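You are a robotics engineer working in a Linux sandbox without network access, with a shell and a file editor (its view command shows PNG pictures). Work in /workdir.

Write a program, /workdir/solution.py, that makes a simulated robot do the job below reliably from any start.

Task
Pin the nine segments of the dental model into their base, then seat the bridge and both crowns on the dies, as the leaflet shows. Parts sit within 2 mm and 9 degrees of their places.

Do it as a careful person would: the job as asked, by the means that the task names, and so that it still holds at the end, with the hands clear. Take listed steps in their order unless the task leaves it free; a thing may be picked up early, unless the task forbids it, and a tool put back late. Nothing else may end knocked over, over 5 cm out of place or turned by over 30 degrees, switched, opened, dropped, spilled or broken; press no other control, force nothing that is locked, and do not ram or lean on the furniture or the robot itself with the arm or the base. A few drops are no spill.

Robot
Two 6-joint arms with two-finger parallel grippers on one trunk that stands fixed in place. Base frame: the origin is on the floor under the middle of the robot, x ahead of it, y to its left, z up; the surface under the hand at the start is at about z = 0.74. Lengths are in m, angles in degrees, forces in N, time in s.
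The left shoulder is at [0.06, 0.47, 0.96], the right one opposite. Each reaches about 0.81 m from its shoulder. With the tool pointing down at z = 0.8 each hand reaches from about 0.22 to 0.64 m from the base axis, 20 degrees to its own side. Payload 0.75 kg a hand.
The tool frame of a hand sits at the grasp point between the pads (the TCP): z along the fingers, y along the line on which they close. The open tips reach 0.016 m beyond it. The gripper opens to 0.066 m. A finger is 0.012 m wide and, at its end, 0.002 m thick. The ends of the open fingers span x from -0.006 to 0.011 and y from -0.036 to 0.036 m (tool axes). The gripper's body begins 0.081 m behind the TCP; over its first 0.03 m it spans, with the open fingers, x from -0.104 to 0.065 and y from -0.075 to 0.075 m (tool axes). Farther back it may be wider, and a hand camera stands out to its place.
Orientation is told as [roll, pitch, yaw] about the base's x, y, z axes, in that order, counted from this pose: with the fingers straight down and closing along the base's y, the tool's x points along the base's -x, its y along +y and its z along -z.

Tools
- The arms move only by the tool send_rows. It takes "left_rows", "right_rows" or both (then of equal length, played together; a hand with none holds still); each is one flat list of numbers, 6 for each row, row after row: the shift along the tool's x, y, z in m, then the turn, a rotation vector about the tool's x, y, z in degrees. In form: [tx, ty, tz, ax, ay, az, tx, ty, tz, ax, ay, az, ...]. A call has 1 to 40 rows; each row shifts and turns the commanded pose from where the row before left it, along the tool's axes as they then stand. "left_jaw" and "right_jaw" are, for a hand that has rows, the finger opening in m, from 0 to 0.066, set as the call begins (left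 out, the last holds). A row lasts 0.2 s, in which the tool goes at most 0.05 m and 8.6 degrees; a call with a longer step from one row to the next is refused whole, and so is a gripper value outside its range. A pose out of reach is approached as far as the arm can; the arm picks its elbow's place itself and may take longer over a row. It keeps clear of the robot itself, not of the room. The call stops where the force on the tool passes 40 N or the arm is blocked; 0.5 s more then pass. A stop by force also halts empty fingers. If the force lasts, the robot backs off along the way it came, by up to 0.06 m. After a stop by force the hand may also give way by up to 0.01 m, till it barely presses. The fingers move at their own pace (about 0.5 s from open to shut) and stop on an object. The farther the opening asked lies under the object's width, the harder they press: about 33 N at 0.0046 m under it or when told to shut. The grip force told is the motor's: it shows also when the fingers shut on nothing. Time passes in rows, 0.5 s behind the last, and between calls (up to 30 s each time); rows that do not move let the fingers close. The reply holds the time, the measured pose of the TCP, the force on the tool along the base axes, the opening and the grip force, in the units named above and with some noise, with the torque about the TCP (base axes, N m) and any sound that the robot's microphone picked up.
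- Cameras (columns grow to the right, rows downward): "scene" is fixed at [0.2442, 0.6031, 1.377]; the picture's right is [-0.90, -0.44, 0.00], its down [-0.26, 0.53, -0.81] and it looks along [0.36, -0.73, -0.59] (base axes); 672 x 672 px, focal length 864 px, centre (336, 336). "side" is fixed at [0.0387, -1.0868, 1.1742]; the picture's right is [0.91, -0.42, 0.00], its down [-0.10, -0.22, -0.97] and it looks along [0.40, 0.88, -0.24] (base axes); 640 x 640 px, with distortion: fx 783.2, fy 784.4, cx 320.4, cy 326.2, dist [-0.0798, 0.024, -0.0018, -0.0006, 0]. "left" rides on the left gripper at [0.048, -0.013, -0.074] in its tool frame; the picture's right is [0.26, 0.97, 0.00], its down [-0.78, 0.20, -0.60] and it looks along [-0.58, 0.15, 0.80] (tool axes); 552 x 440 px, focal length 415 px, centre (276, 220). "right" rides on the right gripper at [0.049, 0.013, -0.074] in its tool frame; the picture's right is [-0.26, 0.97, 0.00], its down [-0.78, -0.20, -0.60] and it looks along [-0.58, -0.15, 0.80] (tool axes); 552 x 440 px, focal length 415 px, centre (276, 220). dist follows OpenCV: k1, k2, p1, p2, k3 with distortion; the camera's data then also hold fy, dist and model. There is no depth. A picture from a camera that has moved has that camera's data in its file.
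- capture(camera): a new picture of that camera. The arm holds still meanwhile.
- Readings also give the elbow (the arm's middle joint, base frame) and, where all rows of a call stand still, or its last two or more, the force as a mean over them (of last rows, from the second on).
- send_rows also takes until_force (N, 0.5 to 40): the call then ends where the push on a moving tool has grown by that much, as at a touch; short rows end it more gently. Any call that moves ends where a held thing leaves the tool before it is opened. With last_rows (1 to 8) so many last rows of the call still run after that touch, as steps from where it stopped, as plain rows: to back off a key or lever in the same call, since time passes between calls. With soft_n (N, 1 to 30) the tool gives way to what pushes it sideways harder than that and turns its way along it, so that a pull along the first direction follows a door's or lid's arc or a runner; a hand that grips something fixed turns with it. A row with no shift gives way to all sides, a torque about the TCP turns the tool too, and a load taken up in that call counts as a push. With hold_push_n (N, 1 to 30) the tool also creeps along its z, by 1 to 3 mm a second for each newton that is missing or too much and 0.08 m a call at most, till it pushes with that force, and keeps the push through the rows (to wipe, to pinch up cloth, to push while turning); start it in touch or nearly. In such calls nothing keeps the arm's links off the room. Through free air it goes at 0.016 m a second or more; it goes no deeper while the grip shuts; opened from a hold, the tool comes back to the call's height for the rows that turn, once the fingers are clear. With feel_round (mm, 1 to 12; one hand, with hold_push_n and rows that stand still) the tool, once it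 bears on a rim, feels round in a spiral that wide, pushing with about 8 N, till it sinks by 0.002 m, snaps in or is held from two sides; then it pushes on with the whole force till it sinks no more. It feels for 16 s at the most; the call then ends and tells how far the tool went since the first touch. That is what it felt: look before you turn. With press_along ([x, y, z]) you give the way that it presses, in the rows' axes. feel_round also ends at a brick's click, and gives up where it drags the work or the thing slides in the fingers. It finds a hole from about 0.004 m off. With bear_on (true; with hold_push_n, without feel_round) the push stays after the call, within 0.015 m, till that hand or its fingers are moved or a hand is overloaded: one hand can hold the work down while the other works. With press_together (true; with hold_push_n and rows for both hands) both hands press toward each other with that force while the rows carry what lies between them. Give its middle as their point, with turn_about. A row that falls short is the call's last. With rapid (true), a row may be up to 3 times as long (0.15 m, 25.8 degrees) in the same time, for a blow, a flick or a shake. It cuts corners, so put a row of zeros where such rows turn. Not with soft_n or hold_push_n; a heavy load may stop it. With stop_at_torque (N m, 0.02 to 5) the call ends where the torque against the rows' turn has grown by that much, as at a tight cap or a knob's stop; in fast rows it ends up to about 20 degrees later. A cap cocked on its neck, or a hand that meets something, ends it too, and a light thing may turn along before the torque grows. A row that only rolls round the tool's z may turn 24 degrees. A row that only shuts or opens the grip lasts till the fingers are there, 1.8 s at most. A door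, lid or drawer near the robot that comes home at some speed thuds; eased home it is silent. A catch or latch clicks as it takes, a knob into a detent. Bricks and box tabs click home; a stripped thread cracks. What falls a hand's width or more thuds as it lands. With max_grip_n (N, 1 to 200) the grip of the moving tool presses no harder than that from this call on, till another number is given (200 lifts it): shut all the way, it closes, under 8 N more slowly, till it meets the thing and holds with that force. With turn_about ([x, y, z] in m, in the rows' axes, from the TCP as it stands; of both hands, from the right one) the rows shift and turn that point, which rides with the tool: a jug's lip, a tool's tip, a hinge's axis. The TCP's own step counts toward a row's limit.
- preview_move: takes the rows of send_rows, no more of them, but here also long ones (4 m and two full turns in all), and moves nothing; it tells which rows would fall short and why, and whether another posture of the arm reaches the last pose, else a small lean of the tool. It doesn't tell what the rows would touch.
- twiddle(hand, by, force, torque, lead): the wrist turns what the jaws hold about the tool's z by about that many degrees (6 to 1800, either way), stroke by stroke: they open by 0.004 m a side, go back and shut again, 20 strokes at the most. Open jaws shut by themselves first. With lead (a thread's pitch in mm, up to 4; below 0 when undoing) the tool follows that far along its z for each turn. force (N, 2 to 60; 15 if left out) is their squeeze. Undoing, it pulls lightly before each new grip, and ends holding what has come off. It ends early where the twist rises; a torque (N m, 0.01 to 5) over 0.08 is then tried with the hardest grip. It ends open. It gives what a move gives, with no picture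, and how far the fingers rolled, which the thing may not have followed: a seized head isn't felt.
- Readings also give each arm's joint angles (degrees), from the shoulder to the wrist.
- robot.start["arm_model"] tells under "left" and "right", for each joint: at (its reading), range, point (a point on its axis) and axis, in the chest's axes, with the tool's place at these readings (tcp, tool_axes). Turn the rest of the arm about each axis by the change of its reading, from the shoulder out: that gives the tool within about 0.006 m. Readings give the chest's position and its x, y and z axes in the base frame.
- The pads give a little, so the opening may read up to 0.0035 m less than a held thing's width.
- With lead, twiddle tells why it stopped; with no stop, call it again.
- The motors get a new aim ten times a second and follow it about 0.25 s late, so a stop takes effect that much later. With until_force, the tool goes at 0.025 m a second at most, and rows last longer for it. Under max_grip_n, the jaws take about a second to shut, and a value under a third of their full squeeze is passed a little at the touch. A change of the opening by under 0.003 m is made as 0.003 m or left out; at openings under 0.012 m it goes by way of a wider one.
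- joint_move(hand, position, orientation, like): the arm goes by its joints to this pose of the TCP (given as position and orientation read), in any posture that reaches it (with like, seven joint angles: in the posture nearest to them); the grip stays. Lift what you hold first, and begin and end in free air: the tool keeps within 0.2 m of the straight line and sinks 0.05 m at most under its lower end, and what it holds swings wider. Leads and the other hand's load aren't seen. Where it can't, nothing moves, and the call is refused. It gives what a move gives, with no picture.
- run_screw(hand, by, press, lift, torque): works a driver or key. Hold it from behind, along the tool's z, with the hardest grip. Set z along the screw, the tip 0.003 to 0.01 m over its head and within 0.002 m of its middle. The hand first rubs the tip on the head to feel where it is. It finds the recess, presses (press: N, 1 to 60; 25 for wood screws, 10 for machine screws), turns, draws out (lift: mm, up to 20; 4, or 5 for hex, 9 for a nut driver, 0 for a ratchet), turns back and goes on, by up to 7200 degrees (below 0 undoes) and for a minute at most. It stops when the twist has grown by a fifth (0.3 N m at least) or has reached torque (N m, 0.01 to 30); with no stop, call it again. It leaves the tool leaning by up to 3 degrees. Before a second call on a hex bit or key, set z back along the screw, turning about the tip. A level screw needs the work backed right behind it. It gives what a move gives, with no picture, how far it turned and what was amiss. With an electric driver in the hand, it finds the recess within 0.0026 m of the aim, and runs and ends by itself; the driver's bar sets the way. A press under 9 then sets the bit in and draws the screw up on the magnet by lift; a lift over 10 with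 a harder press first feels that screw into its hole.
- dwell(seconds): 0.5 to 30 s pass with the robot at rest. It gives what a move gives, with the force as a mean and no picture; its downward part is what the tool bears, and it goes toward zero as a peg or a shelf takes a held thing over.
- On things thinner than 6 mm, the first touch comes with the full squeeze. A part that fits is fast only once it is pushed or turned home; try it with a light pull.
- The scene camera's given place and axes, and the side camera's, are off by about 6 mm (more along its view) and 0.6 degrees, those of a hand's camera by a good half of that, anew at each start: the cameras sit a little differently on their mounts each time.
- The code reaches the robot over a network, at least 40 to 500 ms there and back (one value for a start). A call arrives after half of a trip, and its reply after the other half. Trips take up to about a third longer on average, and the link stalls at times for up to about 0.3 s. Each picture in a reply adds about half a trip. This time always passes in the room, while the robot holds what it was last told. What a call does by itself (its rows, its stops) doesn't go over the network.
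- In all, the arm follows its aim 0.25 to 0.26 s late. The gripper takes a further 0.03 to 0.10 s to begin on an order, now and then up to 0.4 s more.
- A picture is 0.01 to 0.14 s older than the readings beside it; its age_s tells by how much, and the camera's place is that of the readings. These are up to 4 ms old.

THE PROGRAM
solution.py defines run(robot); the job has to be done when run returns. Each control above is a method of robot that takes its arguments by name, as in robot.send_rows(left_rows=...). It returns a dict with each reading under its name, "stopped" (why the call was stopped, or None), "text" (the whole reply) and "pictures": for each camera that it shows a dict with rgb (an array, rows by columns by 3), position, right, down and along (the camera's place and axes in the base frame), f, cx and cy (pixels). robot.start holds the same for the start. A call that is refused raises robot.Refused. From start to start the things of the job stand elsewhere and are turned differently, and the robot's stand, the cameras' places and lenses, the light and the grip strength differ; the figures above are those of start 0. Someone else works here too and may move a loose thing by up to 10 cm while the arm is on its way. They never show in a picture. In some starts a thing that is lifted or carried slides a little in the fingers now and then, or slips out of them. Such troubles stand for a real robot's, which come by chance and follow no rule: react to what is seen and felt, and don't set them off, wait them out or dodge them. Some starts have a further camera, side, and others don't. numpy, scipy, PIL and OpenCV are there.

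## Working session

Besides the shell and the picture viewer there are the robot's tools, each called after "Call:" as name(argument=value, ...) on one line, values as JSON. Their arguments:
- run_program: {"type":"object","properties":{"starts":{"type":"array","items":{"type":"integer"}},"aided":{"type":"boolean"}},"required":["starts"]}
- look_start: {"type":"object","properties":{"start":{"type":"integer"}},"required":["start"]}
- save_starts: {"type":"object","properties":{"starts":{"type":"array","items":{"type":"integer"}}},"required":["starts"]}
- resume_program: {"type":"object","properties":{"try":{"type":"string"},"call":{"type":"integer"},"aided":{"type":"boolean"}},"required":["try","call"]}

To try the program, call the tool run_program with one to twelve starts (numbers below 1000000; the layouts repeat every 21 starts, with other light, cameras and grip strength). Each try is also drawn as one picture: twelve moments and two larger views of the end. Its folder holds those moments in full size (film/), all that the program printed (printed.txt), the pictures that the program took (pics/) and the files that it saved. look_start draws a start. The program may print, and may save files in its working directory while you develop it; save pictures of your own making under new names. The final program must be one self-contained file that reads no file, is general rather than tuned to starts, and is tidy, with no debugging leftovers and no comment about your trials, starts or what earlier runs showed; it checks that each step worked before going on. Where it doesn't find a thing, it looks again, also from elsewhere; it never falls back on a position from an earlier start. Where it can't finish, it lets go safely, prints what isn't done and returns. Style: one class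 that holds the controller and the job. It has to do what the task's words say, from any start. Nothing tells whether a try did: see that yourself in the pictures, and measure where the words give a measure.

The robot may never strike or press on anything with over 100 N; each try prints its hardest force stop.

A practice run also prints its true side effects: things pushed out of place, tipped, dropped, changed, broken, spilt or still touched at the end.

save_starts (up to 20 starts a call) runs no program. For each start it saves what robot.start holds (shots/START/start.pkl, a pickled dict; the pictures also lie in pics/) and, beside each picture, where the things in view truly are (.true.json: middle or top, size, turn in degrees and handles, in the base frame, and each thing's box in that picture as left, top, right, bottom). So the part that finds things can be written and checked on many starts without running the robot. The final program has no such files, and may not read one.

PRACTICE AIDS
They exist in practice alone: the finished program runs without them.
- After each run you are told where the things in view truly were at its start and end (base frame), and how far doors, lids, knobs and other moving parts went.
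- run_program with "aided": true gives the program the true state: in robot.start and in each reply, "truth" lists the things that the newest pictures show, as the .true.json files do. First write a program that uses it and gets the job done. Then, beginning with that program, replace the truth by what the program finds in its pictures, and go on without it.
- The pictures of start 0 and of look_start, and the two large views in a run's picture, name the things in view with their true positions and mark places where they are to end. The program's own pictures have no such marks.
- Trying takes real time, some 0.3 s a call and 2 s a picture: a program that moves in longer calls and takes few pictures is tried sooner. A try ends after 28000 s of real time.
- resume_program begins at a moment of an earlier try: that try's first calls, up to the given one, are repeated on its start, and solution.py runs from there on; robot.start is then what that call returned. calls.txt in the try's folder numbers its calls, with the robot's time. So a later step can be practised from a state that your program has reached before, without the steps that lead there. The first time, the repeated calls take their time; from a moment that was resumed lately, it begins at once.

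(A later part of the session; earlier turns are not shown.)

View /workdir/tmp/sheet1.png

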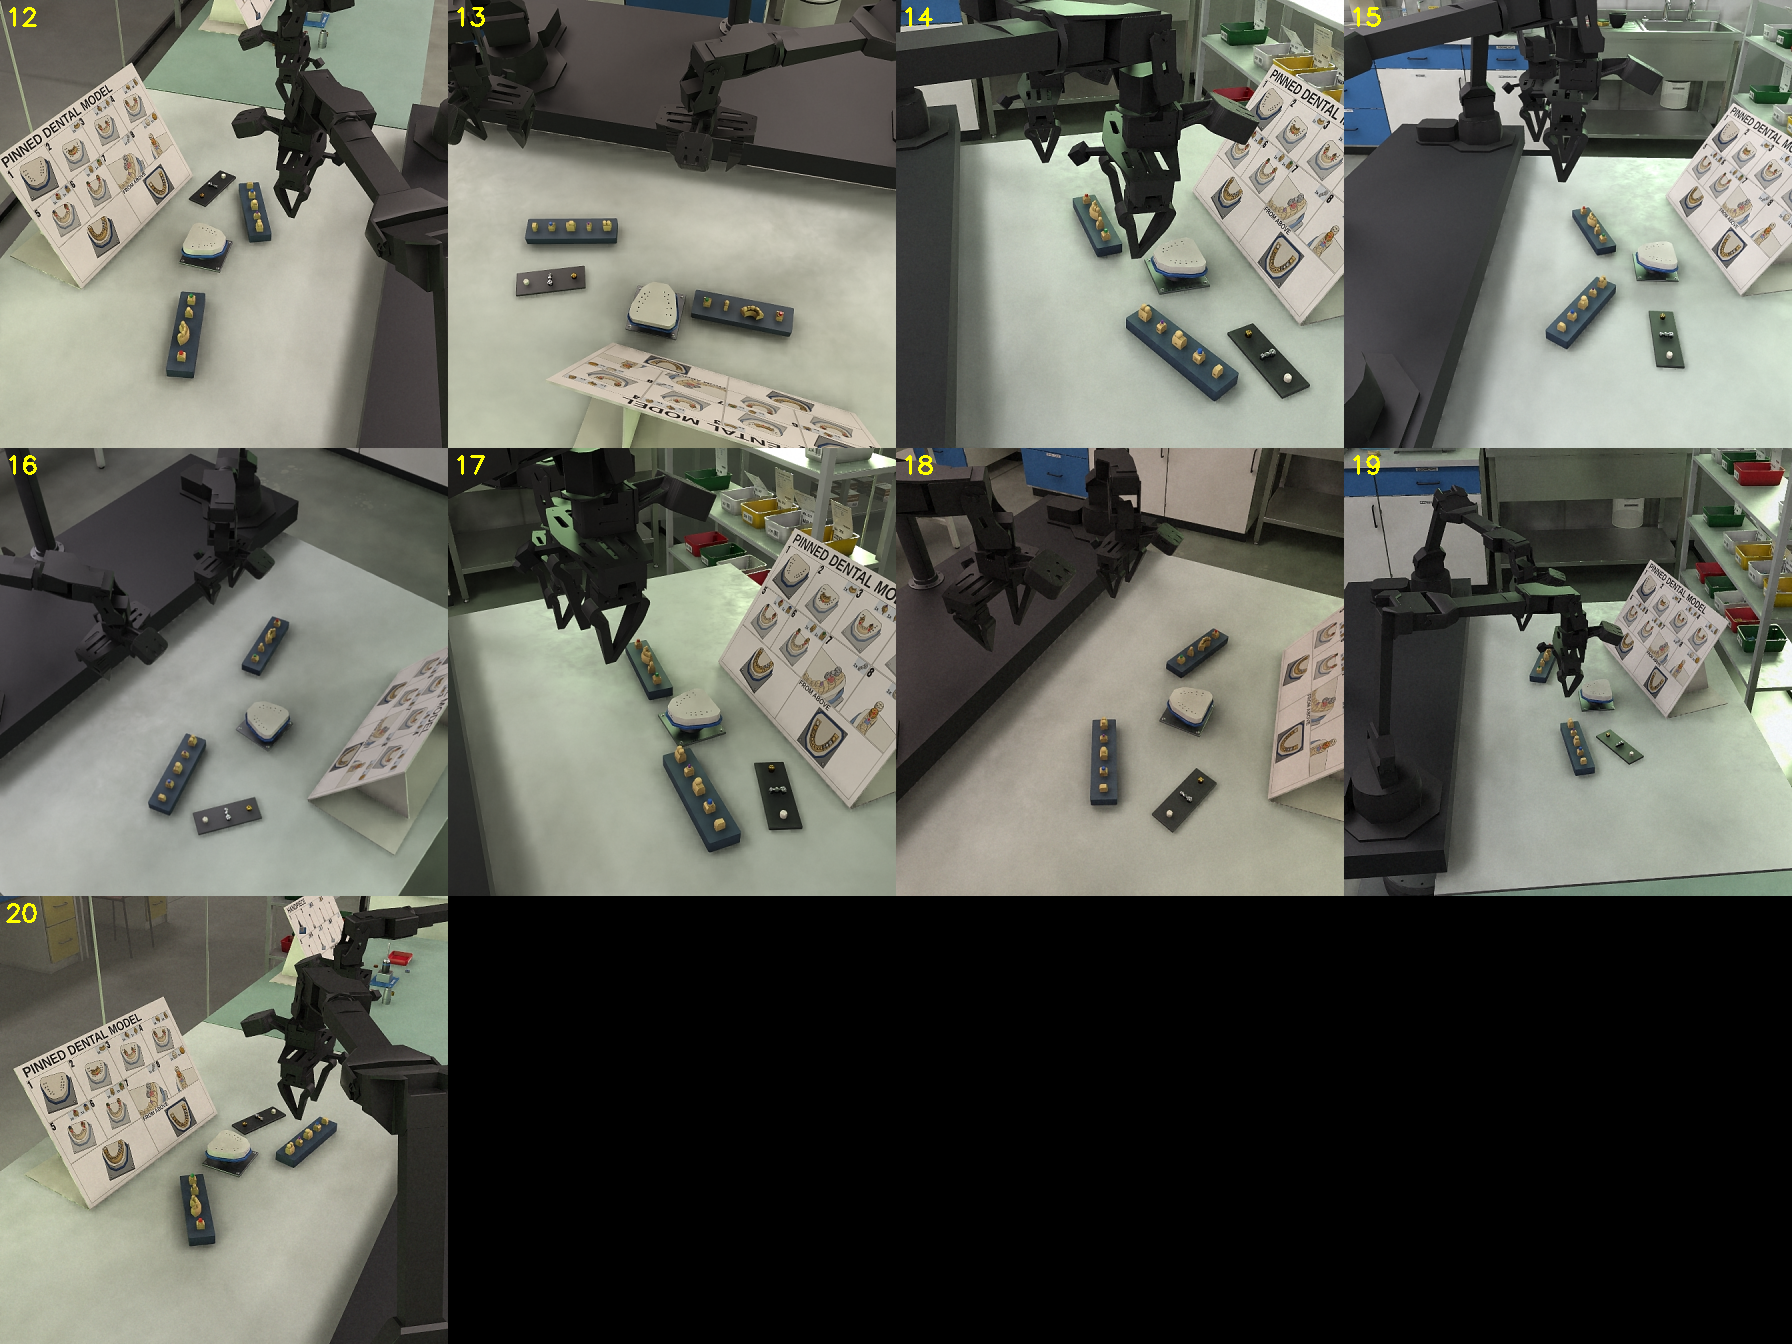

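```bash
cd /workdir; grep -ho '{"name": "leaflet"[^}]*}' shots/*/pics/*.true.json | sort -u | head -20
cat > solution.py <<'E'
import numpy as np, pickle, os, sys
from scipy.spatial.transform import Rotation as Rot
R0=np.diag([-1.,1,-1])
def rpy(o): return Rot.from_euler('xyz',o,degrees=True).as_matrix()@R0
class X:
    def __init__(s,robot):
        s.r=robot; s.last=robot.start; s.log=[]
        s.cmd={h:(np.array(s.last[h+'_position']),rpy(s.last[h+'_orientation'])) for h in('left','right')}
    def go(s,h,p,o,jaw=None,step=0.03,**kw):
        p=np.array(p,float); R=rpy(o); p0,Ra=s.cmd[h]
        rv=Rot.from_matrix(Ra.T@R).as_rotvec()
        n=max(1,int(np.ceil(max(np.linalg.norm(p-p0)/step,np.degrees(np.linalg.norm(rv))/7))))
        rows=[];Rc=Ra
        for i in range(n):
            rows+=list(Rc.T@(p-p0)/n)+list(np.degrees(rv)/n); Rc=Rc@Rot.from_rotvec(rv/n).as_matrix()
        a={h+'_rows':[float(v) for v in rows]}
        if jaw is not None: a[h+'_jaw']=jaw
        r=s.r.send_rows(**a,**kw); s.cmd[h]=(p,R); s.last=r
        print('go',h,p,o,'->',r[h+'_position'],r[h+'_orientation'],r[h+'_wrist_force'],r['stopped'],r['t'],list(r['pictures']))
        s.log.append(('go',h,p,R,r)); return r
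    def cap(s,h):
        r=s.r.capture(camera=h); s.log.append(('cap',h,None,None,r)); print('cap',h,r.get('t'),list(r['pictures'])); return r
def run(robot):
    print(os.getcwd(),os.listdir('.'),sys.version,[a for a in dir(robot) if not a.startswith('__')])
    x=X(robot)
    r=x.go('left',[0.35,0.25,1.0],[0,0,0]); print(r['text'])
    r=x.go('right',[0.45,-0.05,0.98],[0,0,0]); r=x.cap('right'); print(r['text'])
    for y in (-0.15,-0.05,0.05,0.13):
        x.go('right',[0.60,y,0.95],[0,-40,0]); x.cap('right')
    x.go('right',[0.50,-0.03,0.9],[0,0,0]); x.cap('right')
    x.go('right',[0.53,-0.04,0.84],[0,0,0]); x.cap('right')
    x.go('right',[0.56,-0.04,0.83],[0,20,0]); x.cap('right')
    for y in (-0.18,-0.25,-0.31):
        x.go('right',[0.5,y,0.82],[0,0,0]); x.cap('right')
    for y in (-0.30,-0.255,-0.21):
        x.go('right',[0.59,y,0.82],[0,0,0]); x.cap('right')
    x.go('right',[0.4,-0.3,0.95],[0,0,0])
    for p in ([0.56,0.24],[0.59,0.20],[0.62,0.145]):
        x.go('left',p+[0.82],[0,0,30]); x.cap('left')
    x.go('left',[0.4,0.25,0.95],[0,0,0])
    pickle.dump(x.log,open('log.pkl','wb'))
E
```

```text
{"name": "leaflet", "centre": [0.71, 0.125, 0.873], "size": [0.42, 0.193, 0.265], "yaw": -91.0, "tilt": 0, "foot_top_z": [0.74, 1.005], "box": [0, 140, 263, 672]}
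{"name": "leaflet", "centre": [0.71, 0.125, 0.873], "size": [0.42, 0.193, 0.265], "yaw": -91.0, "tilt": 0, "foot_top_z": [0.74, 1.005], "box": [0, 147, 282, 672]}
{"name": "leaflet", "centre": [0.71, 0.125, 0.873], "size": [0.42, 0.193, 0.265], "yaw": -91.0, "tilt": 0, "foot_top_z": [0.74, 1.005], "box": [0, 286, 444, 440]}
{"name": "leaflet", "centre": [0.71, 0.125, 0.873], "size": [0.42, 0.193, 0.265], "yaw": -91.0, "tilt": 0, "foot_top_z": [0.74, 1.005], "box": [18, 242, 458, 440]}
{"name": "leaflet", "centre": [0.71, 0.125, 0.873], "size": [0.42, 0.193, 0.265], "yaw": -91.0, "tilt": 0, "foot_top_z": [0.74, 1.005], "box": [324, 182, 519, 400]}
{"name": "leaflet", "centre": [0.71, 0.125, 0.873], "size": [0.42, 0.193, 0.265], "yaw": -91.0, "tilt": 0, "foot_top_z": [0.74, 1.005], "box": [339, 131, 604, 405]}
{"name": "leaflet", "centre": [0.71, 0.125, 0.873], "size": [0.42, 0.193, 0.265], "yaw": -91.0, "tilt": 0, "foot_top_z": [0.74, 1.005]}
{"name": "leaflet", "centre": [0.725, 0.111, 0.873], "size": [0.42, 0.193, 0.265], "yaw": -94.0, "tilt": 0, "foot_top_z": [0.74, 1.005], "box": [-9, 240, 250, 512]}
{"name": "leaflet", "centre": [0.725, 0.111, 0.873], "size": [0.42, 0.193, 0.265], "yaw": -94.0, "tilt": 0, "foot_top_z": [0.74, 1.005], "box": [146, 514, 650, 672]}
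{"name": "leaflet", "centre": [0.725, 0.111, 0.873], "size": [0.42, 0.193, 0.265], "yaw": -94.0, "tilt": 0, "foot_top_z": [0.74, 1.005], "box": [202, 521, 672, 672]}
{"name": "leaflet", "centre": [0.725, 0.111, 0.873], "size": [0.42, 0.193, 0.265], "yaw": -94.0, "tilt": 0, "foot_top_z": [0.74, 1.005], "box": [35, 271, 457, 440]}
{"name": "leaflet", "centre": [0.725, 0.111, 0.873], "size": [0.42, 0.193, 0.265], "yaw": -94.0, "tilt": 0, "foot_top_z": [0.74, 1.005], "box": [350, 168, 617, 423]}
{"name": "leaflet", "centre": [0.725, 0.111, 0.873], "size": [0.42, 0.193, 0.265], "yaw": -94.0, "tilt": 0, "foot_top_z": [0.74, 1.005], "box": [494, 263, 505, 282]}
{"name": "leaflet", "centre": [0.725, 0.111, 0.873], "size": [0.42, 0.193, 0.265], "yaw": -94.0, "tilt": 0, "foot_top_z": [0.74, 1.005], "box": [9, 272, 452, 440]}
{"name": "leaflet", "centre": [0.725, 0.111, 0.873], "size": [0.42, 0.193, 0.265], "yaw": -94.0, "tilt": 0, "foot_top_z": [0.74, 1.005]}
{"name": "leaflet", "centre": [0.747, 0.112, 0.873], "size": [0.42, 0.193, 0.265], "yaw": -108.0, "tilt": 0, "foot_top_z": [0.74, 1.005], "box": [0, 203, 238, 599]}
{"name": "leaflet", "centre": [0.747, 0.112, 0.873], "size": [0.42, 0.193, 0.265], "yaw": -108.0, "tilt": 0, "foot_top_z": [0.74, 1.005], "box": [41, 278, 443, 440]}
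{"name": "leaflet", "centre": [0.747, 0.112, 0.873], "size": [0.42, 0.193, 0.265], "yaw": -108.0, "tilt": 0, "foot_top_z": [0.74, 1.005], "box": [82, 256, 290, 444]}
{"name": "leaflet", "centre": [0.747, 0.112, 0.873], "size": [0.42, 0.193, 0.265], "yaw": -108.0, "tilt": 0, "foot_top_z": [0.74, 1.005]}
{"name": "leaflet", "centre": [0.75, 0.101, 0.873], "size": [0.42, 0.193, 0.265], "yaw": -74.0, "tilt": 0, "foot_top_z": [0.74, 1.005], "box": [17, 318, 435, 440]}
```

Call:
run_program(starts=[0], aided=true)

```text
start 0: the program ran to its end; ended at 33 s after 37 calls; force stops 0; side effects: none; picture: runs/003_start0/film.png
truly, at the start (base frame, m): front teeth segment middle [0.59, 0.203, 0.768], turned -57.0 degrees; canine segment middle [0.613, 0.162, 0.768], turned -57.0 degrees; premolar segment middle [0.5, -0.177, 0.768], turned -85.0 degrees; blue die middle [0.51, -0.286, 0.767], turned -85.0 degrees; green die middle [0.632, 0.133, 0.767], turned -57.0 degrees; purple die middle [0.503, -0.212, 0.767], turned -85.0 degrees; bare ridge segment middle [0.513, -0.319, 0.763], turned -85.0 degrees; red die middle [0.561, 0.242, 0.767], turned -57.0 degrees; back molar segment middle [0.507, -0.248, 0.767], turned -85.0 degrees; gold crown middle [0.598, -0.21, 0.75], turned -87.0 degrees; white crown middle [0.603, -0.3, 0.75], turned -87.0 degrees; silver bridge middle [0.601, -0.255, 0.75], turned 3.0 degrees; die stand middle [0.507, -0.248, 0.751], turned -85.0 degrees; die stand middle [0.596, 0.187, 0.751], turned -57.0 degrees; mixing tile middle [0.6, -0.255, 0.743], turned -87.0 degrees
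truly, at the end (base frame, m): front teeth segment middle [0.59, 0.203, 0.768], turned -57.0 degrees; canine segment middle [0.613, 0.162, 0.768], turned -57.0 degrees; premolar segment middle [0.5, -0.177, 0.768], turned -85.0 degrees; blue die middle [0.51, -0.286, 0.767], turned -85.0 degrees; green die middle [0.632, 0.133, 0.767], turned -57.0 degrees; purple die middle [0.503, -0.212, 0.767], turned -85.0 degrees; bare ridge segment middle [0.513, -0.319, 0.763], turned -85.0 degrees; red die middle [0.561, 0.242, 0.767], turned -57.0 degrees; back molar segment middle [0.507, -0.248, 0.767], turned -85.0 degrees; gold crown middle [0.598, -0.21, 0.75], turned -87.0 degrees; white crown middle [0.603, -0.3, 0.75], turned -87.0 degrees; silver bridge middle [0.601, -0.255, 0.75], turned 3.0 degrees; die stand middle [0.596, 0.187, 0.751], turned -57.0 degrees; die stand middle [0.507, -0.248, 0.751], turned -85.0 degrees; mixing tile middle [0.6, -0.255, 0.743], turned -87.0 degrees

cap right None ['right']
taken
go right [ 0.6  -0.15  0.95] [0, -40, 0] -> [0.5933, -0.157, 0.9377] [-0.9, -38.5, 0.6] [7.5, 6.2, -0.9] None 6.3 []
cap right None ['right']
go right [ 0.6  -0.05  0.95] [0, -40, 0] -> [0.5947, -0.0622, 0.9495] [-0.6, -39.5, 0.2] [-8.0, -8.4, -1.4] None 7.8 []
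cap right None ['right']
go right [0.6  0.05 0.95] [0, -40, 0] -> [0.5954, -0.0493, 0.9473] [-0.9, -39.3, 0.2] [-4.1, -4.5, 0.4] None 8.8 []
cap right None ['right']
go right [0.6  0.13 0.95] [0, -40, 0] -> [0.5956, -0.0481, 0.9512] [-0.4, -39.7, -0.1] [-1.2, -2.9, 1.1] None 9.8 []
cap right None ['right']
go right [ 0.5  -0.03  0.9 ] [0, 0, 0] -> [0.4939, -0.2034, 0.8954] [-0.4, 0.2, -0.2] [7.0, 3.9, -1.1] None 12.0 []
cap right None ['right']
go right [ 0.53 -0.04  0.84] [0, 0, 0] -> [0.519, -0.2144, 0.8417] [-0.1, 0.6, 0.3] [-6.5, -4.0, 0.9] None 13.3 []
cap right None ['right']
go right [ 0.56 -0.04  0.83] [0, 20, 0] -> [0.5462, -0.2135, 0.8326] [0.3, 16.7, 0.5] [-7.4, -3.0, 1.2] None 14.7 []
cap right None ['right']
go right [ 0.5  -0.18  0.82] [0, 0, 0] -> [0.4862, -0.3517, 0.813] [0.3, -2.3, 0.1] [5.9, 2.5, -1.9] None 16.9 []
cap right None ['right']
go right [ 0.5  -0.25  0.82] [0, 0, 0] -> [0.487, -0.421, 0.8114] [0.8, -2.5, -0.1] [6.0, 1.1, -2.5] None 18.2 []
cap right None ['right']
go right [ 0.5  -0.31  0.82] [0, 0, 0] -> [0.4877, -0.4825, 0.8124] [1.0, -2.6, -0.1] [6.0, 0.3, -3.0] None 19.3 []
cap right None ['right']
go right [ 0.59 -0.3   0.82] [0, 0, 0] -> [0.5748, -0.477, 0.8232] [1.1, -2.9, -0.2] [-6.9, -0.1, 1.3] None 20.9 []
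cap right None ['right']
go right [ 0.59  -0.255  0.82 ] [0, 0, 0] -> [0.5761, -0.4301, 0.8244] [1.1, -2.9, 0.1] [-7.3, -0.9, 1.0] None 22.0 []
cap right None ['right']
go right [ 0.59 -0.21  0.82] [0, 0, 0] -> [0.5766, -0.3846, 0.8244] [1.0, -2.9, 0.1] [-6.4, -1.5, 0.6] None 23.1 []
cap right None ['right']
go right [ 0.4  -0.3   0.95] [0, 0, 0] -> [0.383, -0.4721, 0.9395] [1.0, -3.3, 0.1] [3.9, 0.9, 0.4] None 25.6 []
go left [0.56 0.24 0.82] [0, 0, 30] -> [0.5569, 0.2359, 0.821] [-0.2, 0.8, 29.3] [-6.1, 2.3, 0.6] None 28.4 []
cap left None ['left']
go left [0.59 0.2  0.82] [0, 0, 30] -> [0.5887, 0.1992, 0.8204] [-0.2, 0.8, 29.7] [-9.5, 4.1, 0.5] None 29.6 []
cap left None ['left']
go left [0.62  0.145 0.82 ] [0, 0, 30] -> [0.5936, 0.1934, 0.8206] [-0.3, 0.8, 29.8] [-6.2, 3.9, 1.0] None 30.5 []
cap left None ['left']
go left [0.4  0.25 0.95] [0, 0, 0] -> [0.3755, 0.2973, 0.9477] [-0.5, 0.3, 0.7] [3.8, -2.0, 0.4] None 33.3 []
```

```bash
cd /workdir; ls runs/003_start0 runs/003_start0/*/; head -70 runs/003_start0/printed.txt; cat runs/003_start0/calls.txt | head -20
```

```text
runs/003_start0:
calls.txt
film
film.png
log.pkl
pics
printed.txt
solution.py

runs/003_start0/film/:
00_0s.png
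01_6s.png
02_6s.png
03_12s.png
04_12s.png
05_18s.png
06_18s.png
07_26s.png
08_26s.png
09_33s.png
10_33s.png
11_33s.png

runs/003_start0/pics/:
000_left.json
000_left.png
000_right.json
000_right.png
000_scene.json
000_scene.png
000_side.json
000_side.png
003_right.json
003_right.png
006_right.json
006_right.png
008_right.json
008_right.png
010_right.json
010_right.png
012_right.json
012_right.png
015_right.json
015_right.png
017_right.json
017_right.png
019_right.json
019_right.png
021_right.json
021_right.png
024_right.json
024_right.png
026_right.json
026_right.png
028_right.json
028_right.png
030_right.json
030_right.png
032_right.json
032_right.png
036_left.json
036_left.png
038_left.json
038_left.png
040_left.json
040_left.png
/workdir/runs/003_start0 ['.link', 'solution.py', 'printed.txt', 'pics'] 3.13.15 (main, Aug  5 2026, 12:25:43) [GCC 15.3.0] ['Refused', '_answer', '_n', 'start']
go left [0.35 0.25 1.  ] [0, 0, 0] -> [0.3511, 0.2469, 0.9973] [0.1, 0.6, 0.0] [3.4, -3.6, 1.3] None 1.8 []
t: 1.8
left_position: [0.3511, 0.2469, 0.9973]
left_orientation: [0.1, 0.6, 0.0]
left_wrist_force: [3.4, -3.6, 1.3]
left_moment: [0.05, -0.01, 0.06]
left_grip_width: 0.066
left_grasp_force: 0.0
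left_joint angles: [37.3, 2.9, 0.0, 98.6, 0.3, 79.1, 37.1]
left_elbow: [0.119, 0.425, 1.257]
right_position: [0.3407, -0.2418, 1.028]
right_orientation: [-0.8, 0.9, 0.1]
right_wrist_force: [-2.2, -1.6, -1.2]
right_moment: [0.05, -0.04, 0.03]
right_grip_width: 0.066
right_grasp_force: 0.0
right_joint angles: [39.1, 1.5, 0.0, 94.3, 0.0, 85.4, 38.9]
right_elbow: [0.1119, -0.427, 1.2581]
left joints allow a turn about the tool's z of: [210.0, -130.0]
chest position: [0.0001, 0.0, 0.96]
chest axes: [[1.0, 0.0, 0.0], [0.0, 1.0, 0.0], [0.0, 0.0, 1.0]]
go right [ 0.45 -0.05  0.98] [0, 0, 0] -> [0.4454, -0.0613, 0.9773] [-0.7, 0.7, -0.1] [-2.0, -1.9, 0.2] None 4.1 []
cap right None ['right']
taken
go right [ 0.6  -0.15  0.95] [0, -40, 0] -> [0.5933, -0.157, 0.9377] [-0.9, -38.5, 0.6] [7.5, 6.2, -0.9] None 6.3 []
cap right None ['right']
go right [ 0.6  -0.05  0.95] [0, -40, 0] -> [0.5947, -0.0622, 0.9495] [-0.6, -39.5, 0.2] [-8.0, -8.4, -1.4] None 7.8 []
cap right None ['right']
go right [0.6  0.05 0.95] [0, -40, 0] -> [0.5954, -0.0493, 0.9473] [-0.9, -39.3, 0.2] [-4.1, -4.5, 0.4] None 8.8 []
cap right None ['right']
go right [0.6  0.13 0.95] [0, -40, 0] -> [0.5956, -0.0481, 0.9512] [-0.4, -39.7, -0.1] [-1.2, -2.9, 1.1] None 9.8 []
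cap right None ['right']
go right [ 0.5  -0.03  0.9 ] [0, 0, 0] -> [0.4939, -0.2034, 0.8954] [-0.4, 0.2, -0.2] [7.0, 3.9, -1.1] None 12.0 []
cap right None ['right']
go right [ 0.53 -0.04  0.84] [0, 0, 0] -> [0.519, -0.2144, 0.8417] [-0.1, 0.6, 0.3] [-6.5, -4.0, 0.9] None 13.3 []
cap right None ['right']
go right [ 0.56 -0.04  0.83] [0, 20, 0] -> [0.5462, -0.2135, 0.8326] [0.3, 16.7, 0.5] [-7.4, -3.0, 1.2] None 14.7 []
cap right None ['right']
go right [ 0.5  -0.18  0.82] [0, 0, 0] -> [0.4862, -0.3517, 0.813] [0.3, -2.3, 0.1] [5.9, 2.5, -1.9] None 16.9 []
cap right None ['right']
go right [ 0.5  -0.25  0.82] [0, 0, 0] -> [0.487, -0.421, 0.8114] [0.8, -2.5, -0.1] [6.0, 1.1, -2.5] None 18.2 []
cap right None ['right']
go right [ 0.5  -0.31  0.82] [0, 0, 0] -> [0.4877, -0.4825, 0.8124] [1.0, -2.6, -0.1] [6.0, 0.3, -3.0] None 19.3 []
cap right None ['right']
go right [ 0.59 -0.3   0.82] [0, 0, 0] -> [0.5748, -0.477, 0.8232] [1.1, -2.9, -0.2] [-6.9, -0.1, 1.3] None 20.9 []
cap right None ['right']
go right [ 0.59  -0.255  0.82 ] [0, 0, 0] -> [0.5761, -0.4301, 0.8244] [1.1, -2.9, 0.1] [-7.3, -0.9, 1.0] None 22.0 []
cap right None ['right']
go right [ 0.59 -0.21  0.82] [0, 0, 0] -> [0.5766, -0.3846, 0.8244] [1.0, -2.9, 0.1] [-6.4, -1.5, 0.6] None 23.1 []
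cap right None ['right']
go right [ 0.4  -0.3   0.95] [0, 0, 0] -> [0.383, -0.4721, 0.9395] [1.0, -3.3, 0.1] [3.9, 0.9, 0.4] None 25.6 []
go left [0.56 0.24 0.82] [0, 0, 30] -> [0.5569, 0.2359, 0.821] [-0.2, 0.8, 29.3] [-6.1, 2.3, 0.6] None 28.4 []
cap left None ['left']
go left [0.59 0.2  0.82] [0, 0, 30] -> [0.5887, 0.1992, 0.8204] [-0.2, 0.8, 29.7] [-9.5, 4.1, 0.5] None 29.6 []
cap left None ['left']
go left [0.62  0.145 0.82 ] [0, 0, 30] -> [0.5936, 0.1934, 0.8206] [-0.3, 0.8, 29.8] [-6.2, 3.9, 1.0] None 30.5 []
cap left None ['left']
go left [0.4  0.25 0.95] [0, 0, 0] -> [0.3755, 0.2973, 0.9477] [-0.5, 0.3, 0.7] [3.8, -2.0, 0.4] None 33.3 []
1 1.8 s send_rows
2 4.1 s send_rows
3 4.2 s capture
4 6.3 s send_rows
5 6.4 s capture
6 7.8 s send_rows
7 7.9 s capture
8 8.8 s send_rows
9 8.9 s capture
10 9.8 s send_rows
11 9.8 s capture
12 12.0 s send_rows
13 12.1 s capture
14 13.3 s send_rows
15 13.4 s capture
16 14.7 s send_rows
17 14.8 s capture
18 16.9 s send_rows
19 17.0 s capture
20 18.2 s send_rows
```

View /workdir/runs/003_start0/film.png

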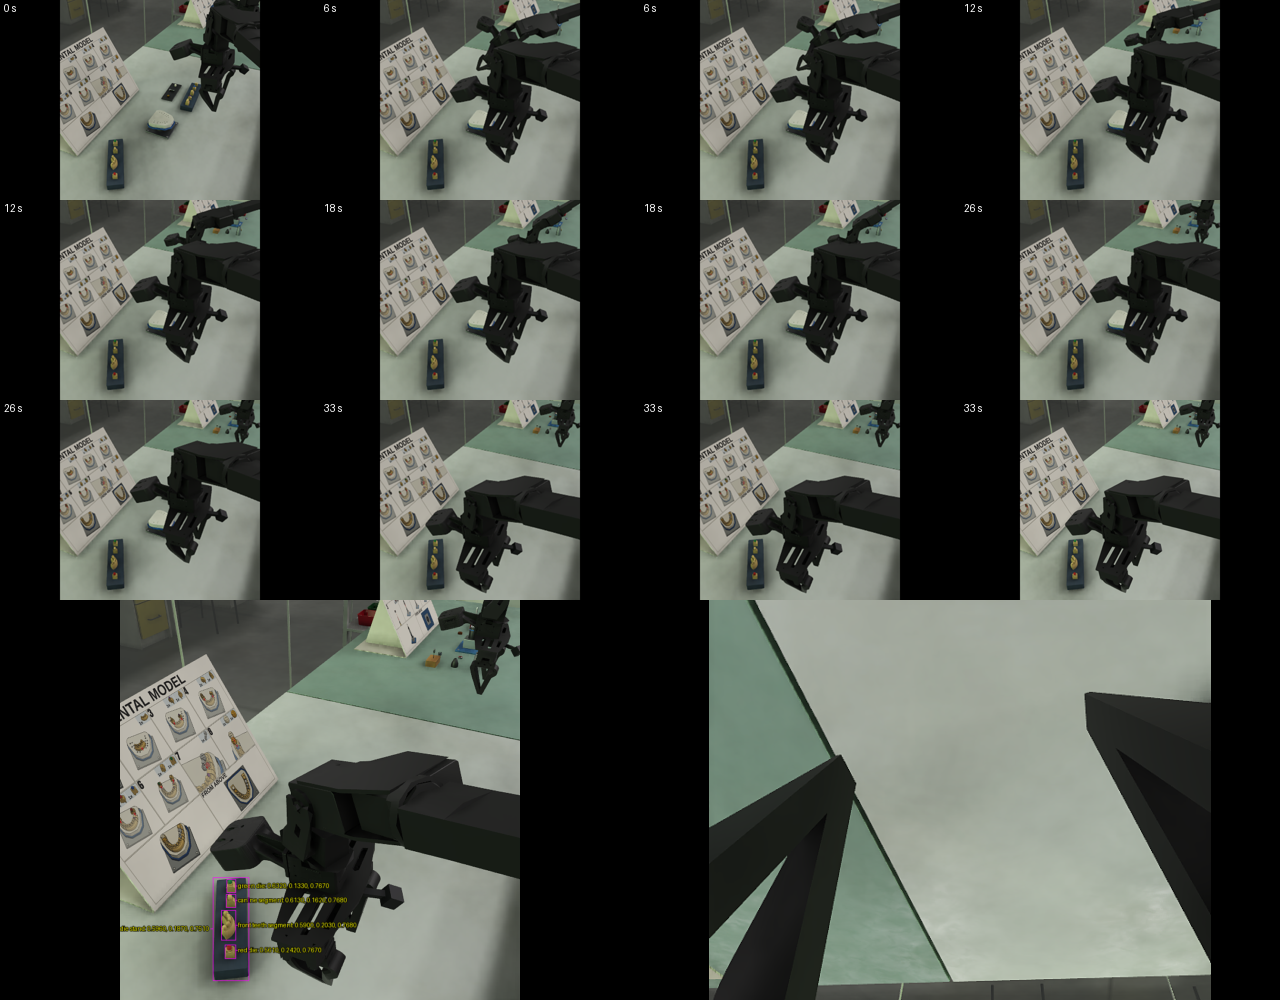

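```bash
cd /workdir; cat > sheet.py <<'E'
import cv2,numpy as np,sys,os
def sheet(files,out,cols=3,scale=1.0,rot=True,labels=None):
    ims=[]
    for i,f in enumerate(files):
        im=cv2.imread(f) if isinstance(f,str) else f.copy()
        if rot: im=np.ascontiguousarray(im[::-1,::-1])
        if scale!=1: im=cv2.resize(im,None,fx=scale,fy=scale,interpolation=cv2.INTER_CUBIC if scale>1 else cv2.INTER_AREA)
        lab=labels[i] if labels else (os.path.basename(f)[:-4] if isinstance(f,str) else str(i))
        cv2.putText(im,lab,(5,18),0,0.55,(0,255,255),1,cv2.LINE_AA); ims.append(im)
    h=max(i.shape[0] for i in ims);w=max(i.shape[1] for i in ims)
    ims=[cv2.copyMakeBorder(i,0,h-i.shape[0],0,w-i.shape[1],0) for i in ims]
    while len(ims)%cols: ims.append(np.zeros_like(ims[0]))
    cv2.imwrite(out,np.vstack([np.hstack(ims[i:i+cols]) for i in range(0,len(ims),cols)]))
if __name__=='__main__':
    sheet(sys.argv[4:],sys.argv[1],int(sys.argv[2]),float(sys.argv[3]))
E
P=runs/003_start0/pics; python3 sheet.py tmp/a.png 3 1 $P/003_right.png $P/008_right.png $P/012_right.png $P/015_right.png $P/017_right.png $P/019_right.png $P/036_left.png $P/038_left.png $P/040_left.png
```

```text
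(no output)
```

View /workdir/tmp/a.png

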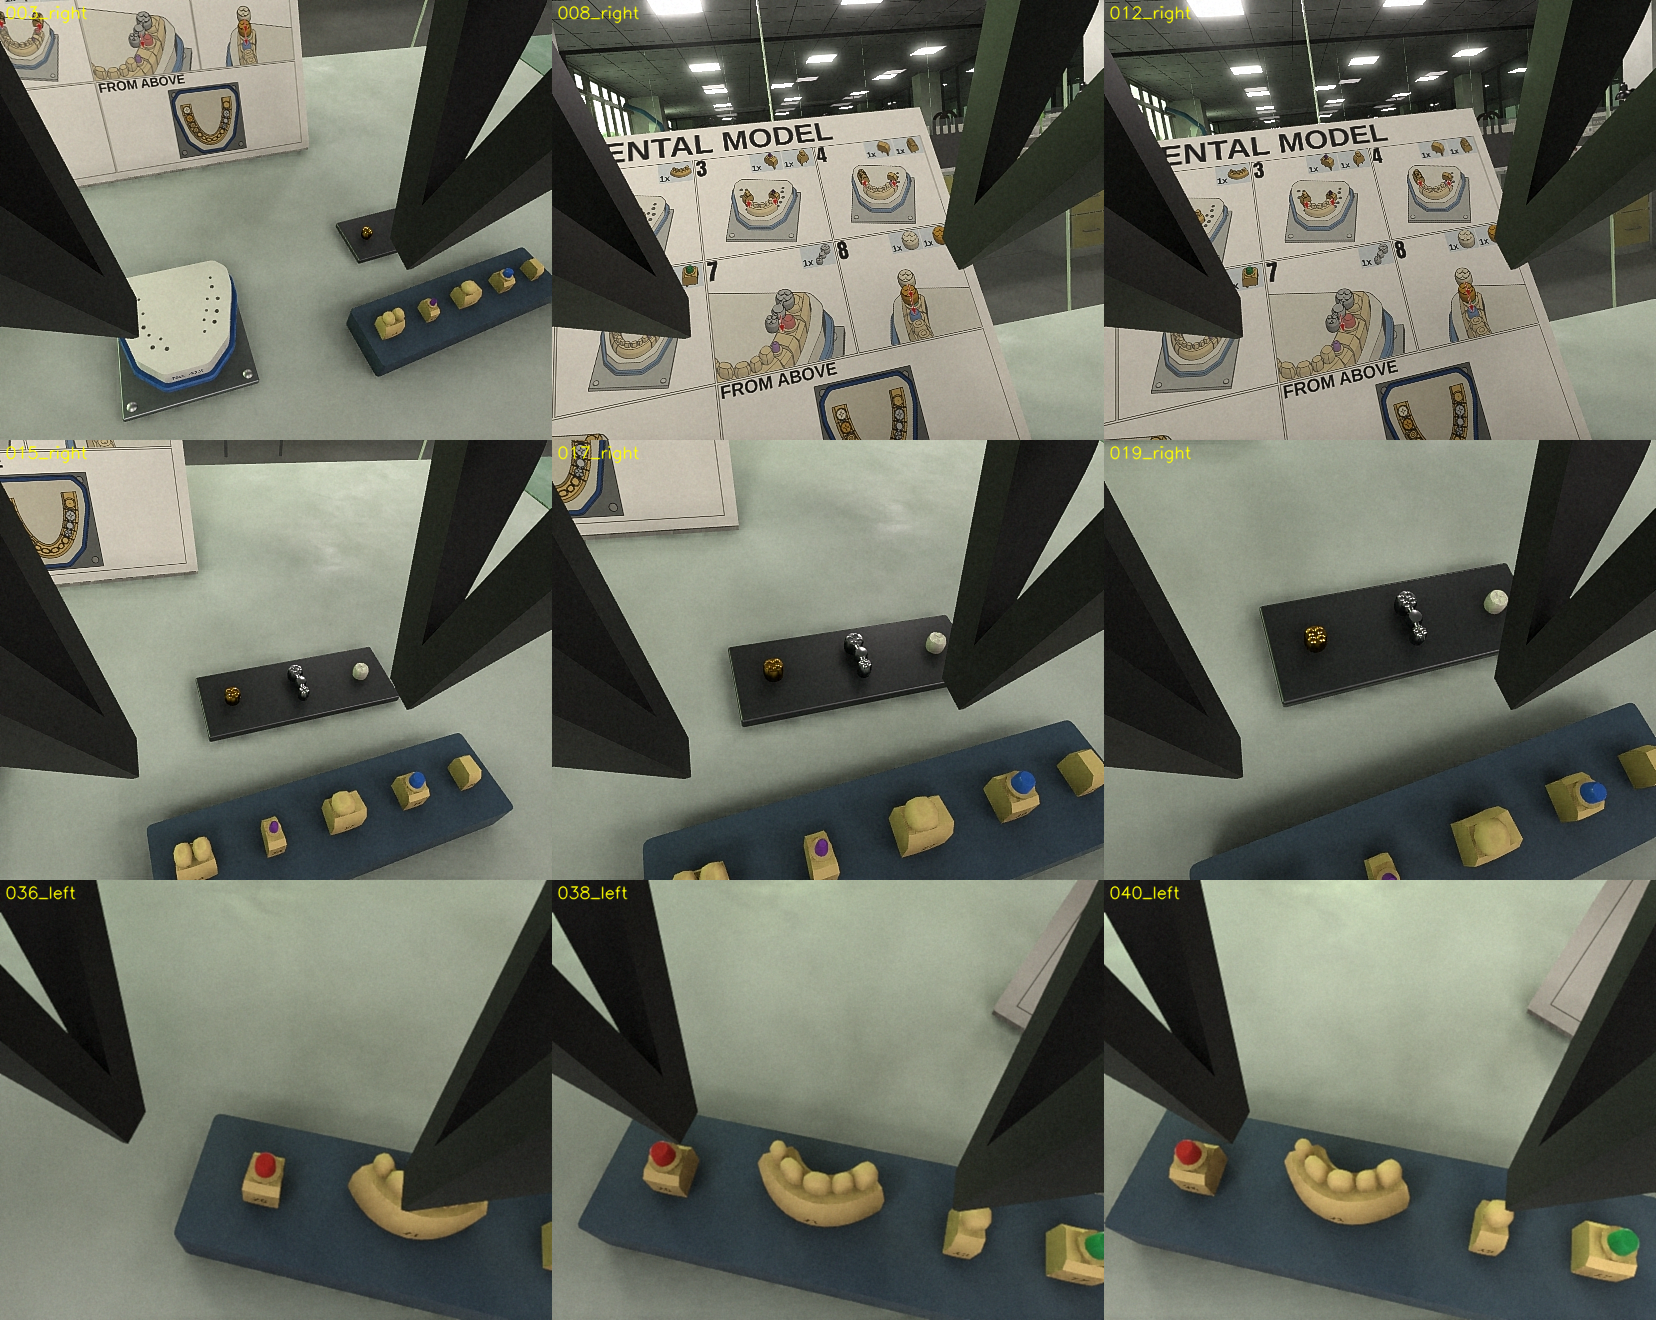

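```bash
cd /workdir; cat > kin.py <<'E'
import numpy as np, pickle
from scipy.spatial.transform import Rotation as Rot
R0=np.diag([-1.,1,-1])
def rpy(o): return Rot.from_euler('xyz',o,degrees=True).as_matrix()@R0
def rod(a,t):
    K=np.array([[0,-a[2],a[1]],[a[2],0,-a[0]],[-a[1],a[0],0]]);return np.eye(3)+np.sin(t)*K+(1-np.cos(t))*K@K
class Arm:
    def __init__(s,start,h):
        m=start['arm_model'][h]; k=[0,1,3,4,5,6]
        c=np.array(start['chest position'])
        s.at=np.radians(np.array(m['at'])[k]); s.rng=np.radians(np.array(m['range'])[k])
        s.pt=np.array(m['point'])[k]+c; s.ax=np.array(m['axis'])[k]; s.ax/=np.linalg.norm(s.ax,axis=1)[:,None]
        s.tcp=np.array(m['tcp'])+c; u,_,v=np.linalg.svd(np.array(m['tool_axes']).T); s.R=u@v
    def fk(s,q,jac=False):
        R=np.eye(3);t=np.zeros(3);A=[];P=[]
        for i in range(6):
            A.append(R@s.ax[i]);P.append(R@s.pt[i]+t)
            Q=rod(s.ax[i],q[i]-s.at[i]); t=t+R@(s.pt[i]-Q@s.pt[i]); R=R@Q
        p=R@s.tcp+t; Rt=R@s.R
        if not jac: return p,Rt
        A=np.array(A);P=np.array(P)
        return p,Rt,np.vstack([np.cross(A,p-P).T,A.T])
    def ik(s,p,R,q):
        q=q.copy()
        for i in range(60):
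            a,B,J=s.fk(q,True); e=np.r_[p-a,Rot.from_matrix(R@B.T).as_rotvec()]
            if np.abs(e).max()<1e-7: break
            d=np.linalg.solve(J.T@J+1e-7*np.eye(6),J.T@e); d*=min(1,0.3/np.abs(d).max()); q+=d
        return q,np.abs(e).max()
def Q(r,h): return np.radians(np.array(r[h+'_joint angles'])[[0,1,3,4,5,6]])
E
python3 - <<'E'
from kin import *
np.set_printoptions(precision=4,suppress=True,linewidth=200)
st=pickle.load(open('shots/0/start.pkl','rb')); log=pickle.load(open('runs/003_start0/log.pkl','rb'))
A={h:Arm(st,h) for h in('left','right')}
for h in A:
    a=A[h]; print(h,a.fk(np.zeros(6))); 
    print(np.linalg.norm(np.diff(a.pt,axis=0),axis=1), np.linalg.norm(a.tcp-a.pt[4]))
for k,h,p,R,r in log:
    if k=='go':
        q=Q(r,h); a,B=A[h].fk(q); qc,e=A[h].ik(p,R,q)
        print(h,np.degrees(q).round(1),((a-r[h+'_position'])*1e3).round(1),np.degrees(Rot.from_matrix(B@rpy(r[h+'_orientation']).T).as_rotvec()).round(2),np.degrees(qc-q).round(2), (A[h].fk(q,True)[2].T@np.r_[r[h+'_wrist_force'],r[h+'_moment']]).round(2))
print(log[2][4].keys(), log[2][4]['pictures']['right'].keys())
print(log[1][4].keys())
print(log[2][4]['truth'])
E
```

```text
left (array([0.1196, 0.4701, 1.7597]), array([[ 1.    ,  0.0008, -0.0007],
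       [-0.0008,  1.    ,  0.0001],
       [ 0.0007, -0.0001,  1.    ]]))
[0.0481 0.3059 0.1999 0.1    0.1048] 0.1997549749067592
right (array([ 0.1196, -0.47  ,  1.7597]), array([[ 1.    , -0.0007, -0.0008],
       [ 0.0007,  1.    ,  0.0001],
       [ 0.0008, -0.0001,  1.    ]]))
[0.048  0.3058 0.2    0.1    0.1048] 0.19973464897207993
left [37.3  2.9 98.6  0.3 79.1 37.1] [ 0.   0.2 -0.2] [ 0.03  0.01 -0.09] [-0.11 -0.95  0.62 -0.27 -0.24  0.04] [ 0.23 -0.27 -1.63  0.13 -0.95  0.06]
right [ 46.7  56.8  13.1   0.1 111.1  46.7] [-0.2  0.4  0.5] [0.03 0.01 0.09] [ 0.42  0.07  0.   -0.06 -1.04  0.39] [ 0.16 -0.13  0.24  0.09  0.59 -0.07]
right [ 37.6  36.2  67.9 -31.1  48.4  52.5] [ 0.1  0.3 -0.1] [ 0.04 -0.02  0.03] [ 0.26  0.68 -3.02 -0.24  0.86 -0.07] [ 0.99  0.4  -1.82 -0.08 -1.59 -0.05]
right [ 45.1  54.2  32.6 -29.8  66.5  50.6] [ 0.  -0.3  0.2] [ 0.01  0.02 -0.01] [  0.48   8.42 -16.37   1.14   6.47  -3.52] [-1.29  1.01  2.09 -0.    2.19  0.05]
right [ 46.   63.   15.7 -28.8  74.3  47.2] [-0.1  0.1  0. ] [ 0.04 -0.    0.05] [ 5.64  1.37 -0.    0.57  0.02  4.23] [-0.71 -0.21  0.42 -0.24  1.06  0.01]
right [ 46.1  63.3  14.4 -28.8  74.7  47. ] [-0.4  0.3  0.6] [ 0.02 -0.03  0.1 ] [9.27 2.67 0.   1.38 0.83 6.75] [-1.01 -0.73 -0.16 -0.36  0.43 -0.04]
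right [31.6 34.9 69.9 -0.2 75.6 31.8] [ 0.3 -0.4  0.2] [ 0.02 -0.01  0.01] [ 13.4   36.21 -68.75   0.23  32.18  13.17] [-0.22  0.01 -1.93 -0.09 -1.64  0.05]
right [29.  42.1 67.7  0.2 70.9 28.6] [ 0.1 -0.5 -0.4] [-0.07  0.06 -0.01] [ 13.46  35.62 -68.75  -0.17  32.47  13.82] [-0.2   0.48  2.09 -0.06  1.57  0.02]
right [ 25.2  68.5  19.6   7.5 106.8  25.9] [ 0.4 -0.1  0.5] [ 0.05 -0.12  0.02] [11.79  1.47 -0.    2.57 -0.42 11.57] [ 0.48  0.32  1.12  0.07  1.57 -0.03]
right [15.7 28.6 98.8 -0.4 50.3 15.7] [0.  0.3 0.1] [ 0.02 -0.04  0.1 ] [ 17.69  15.1  -29.75   0.43  16.99  17.64] [ 0.3  -0.05 -1.91  0.15 -1.21  0.07]
right [  6.3  26.9 102.4   0.7  48.2   5.8] [ 0.1 -0.1 -0.3] [-0.01  0.03  0.08] [ 20.27  10.22 -20.93  -0.68  13.25  20.71] [ 0.16  0.22 -1.71  0.06 -1.14  0.02]
right [ -2.2  26.4 102.9   1.5  48.1  -3.1] [ 0.3 -0.1  0.4] [ 0.02 -0.09 -0.04] [ 22.19   6.72 -14.01  -1.48   9.93  23.03] [ 0.18  0.4  -1.61  0.1  -1.16  0.02]
right [-1.2 39.1 77.   1.4 61.  -1.8] [0.3 0.4 0.7] [ 0.07 -0.07  0.08] [ 18.99  11.29 -20.8   -1.39  12.45  19.54] [-0.08  0.25  1.9  -0.07  1.34 -0.02]
right [ 4.1 39.6 76.1  1.  61.5  3.4] [-0.3  0.1 -0.8] [-0.03  0.12  0.07] [ 17.98  15.05 -28.19  -0.98  15.98  18.64] [-0.09  0.41  2.07 -0.09  1.39 -0.08]
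right [ 9.2 40.6 74.   0.6 62.4  8.7] [0.2 0.1 0.3] [-0.   -0.03  0.07] [ 16.93  20.87 -39.49  -0.58  21.66  17.39] [-0.19  0.53  1.91 -0.06  1.25 -0.04]
right [ -1.   -3.9 118.4   1.2  62.3  -1.6] [0.4 0.1 0.1] [ 0.01  0.03 -0.1 ] [ 27.57  11.24 -16.22  -1.18   8.22  28.12] [ 0.26 -0.24 -1.4   0.18 -0.81  0.04]
left [25.  48.8 59.1  0.8 72.4 54. ] [ 0.  -0.4 -0.1] [ 0.03 -0.04 -0.01] [-0.3   0.05  0.08 -0.76 -0.4   0.64] [ 0.39  0.63  1.79  0.07  1.36 -0.1 ]
left [26.9 63.9 29.7  0.8 86.7 56.5] [-0.1 -0.4 -0.5] [ 0.02 -0.   -0.01] [ 0.09 -0.12  0.23 -0.76 -0.38  0.44] [ 0.53  1.15  2.11  0.1   2.07 -0.12]
left [27.2 69.7 18.   0.8 92.5 57. ] [-0.1 -0.6 -0.1] [ 0.06 -0.04  0.01] [ 2.93  0.44  0.   -0.76 -0.63  3.08] [-0.31  0.34  0.99 -0.15  1.38 -0.05]
left [ 28.4   3.9 107.2   0.6  69.   28.8] [-0.2  0.1 -0.1] [ 0.06  0.02 -0.04] [  4.51   7.85 -11.12  -0.57   3.2    4.06] [-0.09 -0.24 -1.48  0.04 -0.9   0.06]
dict_keys(['stopped', 'text', 'taken', 'truth', 'pictures']) dict_keys(['position', 'right', 'down', 'along', 'f', 'cx', 'cy', 'age_s', 'rgb'])
dict_keys(['stopped', 'text', 't', 'left_position', 'left_orientation', 'left_wrist_force', 'left_moment', 'left_grip_width', 'left_grasp_force', 'left_joint angles', 'left_elbow', 'right_position', 'right_orientation', 'right_wrist_force', 'right_moment', 'right_grip_width', 'right_grasp_force', 'right_joint angles', 'right_elbow', 'right hand out of reach, approached as far as the arm can', "right joints allow a turn about the tool's z of", 'chest position', 'chest axes', 'truth', 'pictures'])
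[{'name': 'front teeth segment', 'centre': [0.59, 0.203, 0.768], 'size': [0.042, 0.02, 0.034], 'yaw': -57.0, 'tilt': 0, 'foot_top_z': [0.751, 0.785]}, {'name': 'canine segment', 'centre': [0.613, 0.162, 0.768], 'size': [0.008, 0.014, 0.034], 'yaw': -57.0, 'tilt': 0, 'foot_top_z': [0.751, 0.785]}, {'name': 'premolar segment', 'centre': [0.5, -0.177, 0.768], 'size': [0.017, 0.014, 0.033], 'yaw': -85.0, 'tilt': 0, 'foot_top_z': [0.751, 0.784]}, {'name': 'blue die', 'centre': [0.51, -0.286, 0.767], 'size': [0.012, 0.014, 0.032], 'yaw': -85.0, 'tilt': 0, 'foot_top_z': [0.751, 0.782]}, {'name': 'green die', 'centre': [0.632, 0.133, 0.767], 'size': [0.014, 0.014, 0.032], 'yaw': -57.0, 'tilt': 0, 'foot_top_z': [0.751, 0.782]}, {'name': 'purple die', 'centre': [0.503, -0.212, 0.767], 'size': [0.008, 0.014, 0.032], 'yaw': -85.0, 'tilt': 0, 'foot_top_z': [0.751, 0.782]}, {'name': 'bare ridge segment', 'centre': [0.513, -0.319, 0.763], 'size': [0.008, 0.014, 0.025], 'yaw': -85.0, 'tilt': 0, 'foot_top_z': [0.751, 0.776]}, {'name': 'red die', 'centre': [0.561, 0.242, 0.767], 'size': [0.012, 0.014, 0.032], 'yaw': -57.0, 'tilt': 0, 'foot_top_z': [0.751, 0.782]}, {'name': 'back molar segment', 'centre': [0.507, -0.248, 0.767], 'size': [0.017, 0.014, 0.033], 'yaw': -85.0, 'tilt': 0, 'foot_top_z': [0.751, 0.784]}, {'name': 'gold crown', 'centre': [0.598, -0.21, 0.75], 'size': [0.01, 0.01, 0.008], 'yaw': -87.0, 'tilt': 0, 'foot_top_z': [0.746, 0.754]}, {'name': 'white crown', 'centre': [0.603, -0.3, 0.75], 'size': [0.01, 0.01, 0.008], 'yaw': -87.0, 'tilt': 0, 'foot_top_z': [0.746, 0.754]}, {'name': 'silver bridge', 'centre': [0.601, -0.255, 0.75], 'size': [0.026, 0.01, 0.008], 'yaw': 3.0, 'tilt': 0, 'foot_top_z': [0.746, 0.754]}, {'name': 'die stand', 'centre': [0.507, -0.248, 0.751], 'size':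 [0.18, 0.048, 0.022], 'yaw': -85.0, 'tilt': 0, 'foot_top_z': [0.74, 0.762]}, {'name': 'mixing tile', 'centre': [0.6, -0.255, 0.743], 'size': [0.13, 0.048, 0.006], 'yaw': -87.0, 'tilt': 0, 'foot_top_z': [0.74, 0.746]}, {'name': 'die stand', 'centre': [0.596, 0.187, 0.751], 'size': [0.18, 0.048, 0.022], 'yaw': -57.0, 'tilt': 0, 'foot_top_z': [0.74, 0.762]}, {'name': 'leaflet', 'centre': [0.827, 0.007, 0.873], 'size': [0.42, 0.193, 0.265], 'yaw': -89.0, 'tilt': 0, 'foot_top_z': [0.74, 1.005]}]
```

```bash
cd /workdir; cat > rect.py <<'E'
import numpy as np,cv2,pickle
def proj(p,P):
    d=P-p['position']; z=d@p['along']; x=d@p['right']/z; y=d@p['down']/z
    if 'dist' in p:
        k1,k2,p1,p2,k3=p['dist']; r=x*x+y*y; f=1+k1*r+k2*r*r+k3*r**3
        x,y=x*f+2*p1*x*y+p2*(r+2*x*x),y*f+p1*(r+2*y*y)+2*p2*x*y
    return np.stack([p['cx']+p['f']*x,p['cy']+p.get('fy',p['f'])*y],-1)
def top(p,z,xr,yr,res):
    xs=np.arange(xr[1],xr[0],-res); ys=np.arange(yr[1],yr[0],-res)
    X,Y=np.meshgrid(xs,ys,indexing='ij'); uv=proj(p,np.stack([X,Y,np.full_like(X,z)],-1)).astype(np.float32)-0.5
    return cv2.remap(p['rgb'],uv[...,0],uv[...,1],cv2.INTER_CUBIC)[...,::-1].copy()
E
python3 - <<'E'
from rect import *
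from sheet import sheet
ims=[]
for s in range(21):
    d=pickle.load(open(f'shots/{s}/start.pkl','rb'))
    im=top(d['pictures']['scene'],0.775,(0.38,0.68),(-0.15,0.15),0.001)
    for k in range(0,300,50):
        cv2.line(im,(k,0),(k,300),(0,0,255) if k==150 else (200,200,0),1); cv2.line(im,(0,k+30),(300,k+30),(0,0,255) if k==150 else (200,200,0),1)
    ims.append(im)
sheet(ims,'tmp/a.png',6,1,rot=False)
E
```

```text
(no output)
```

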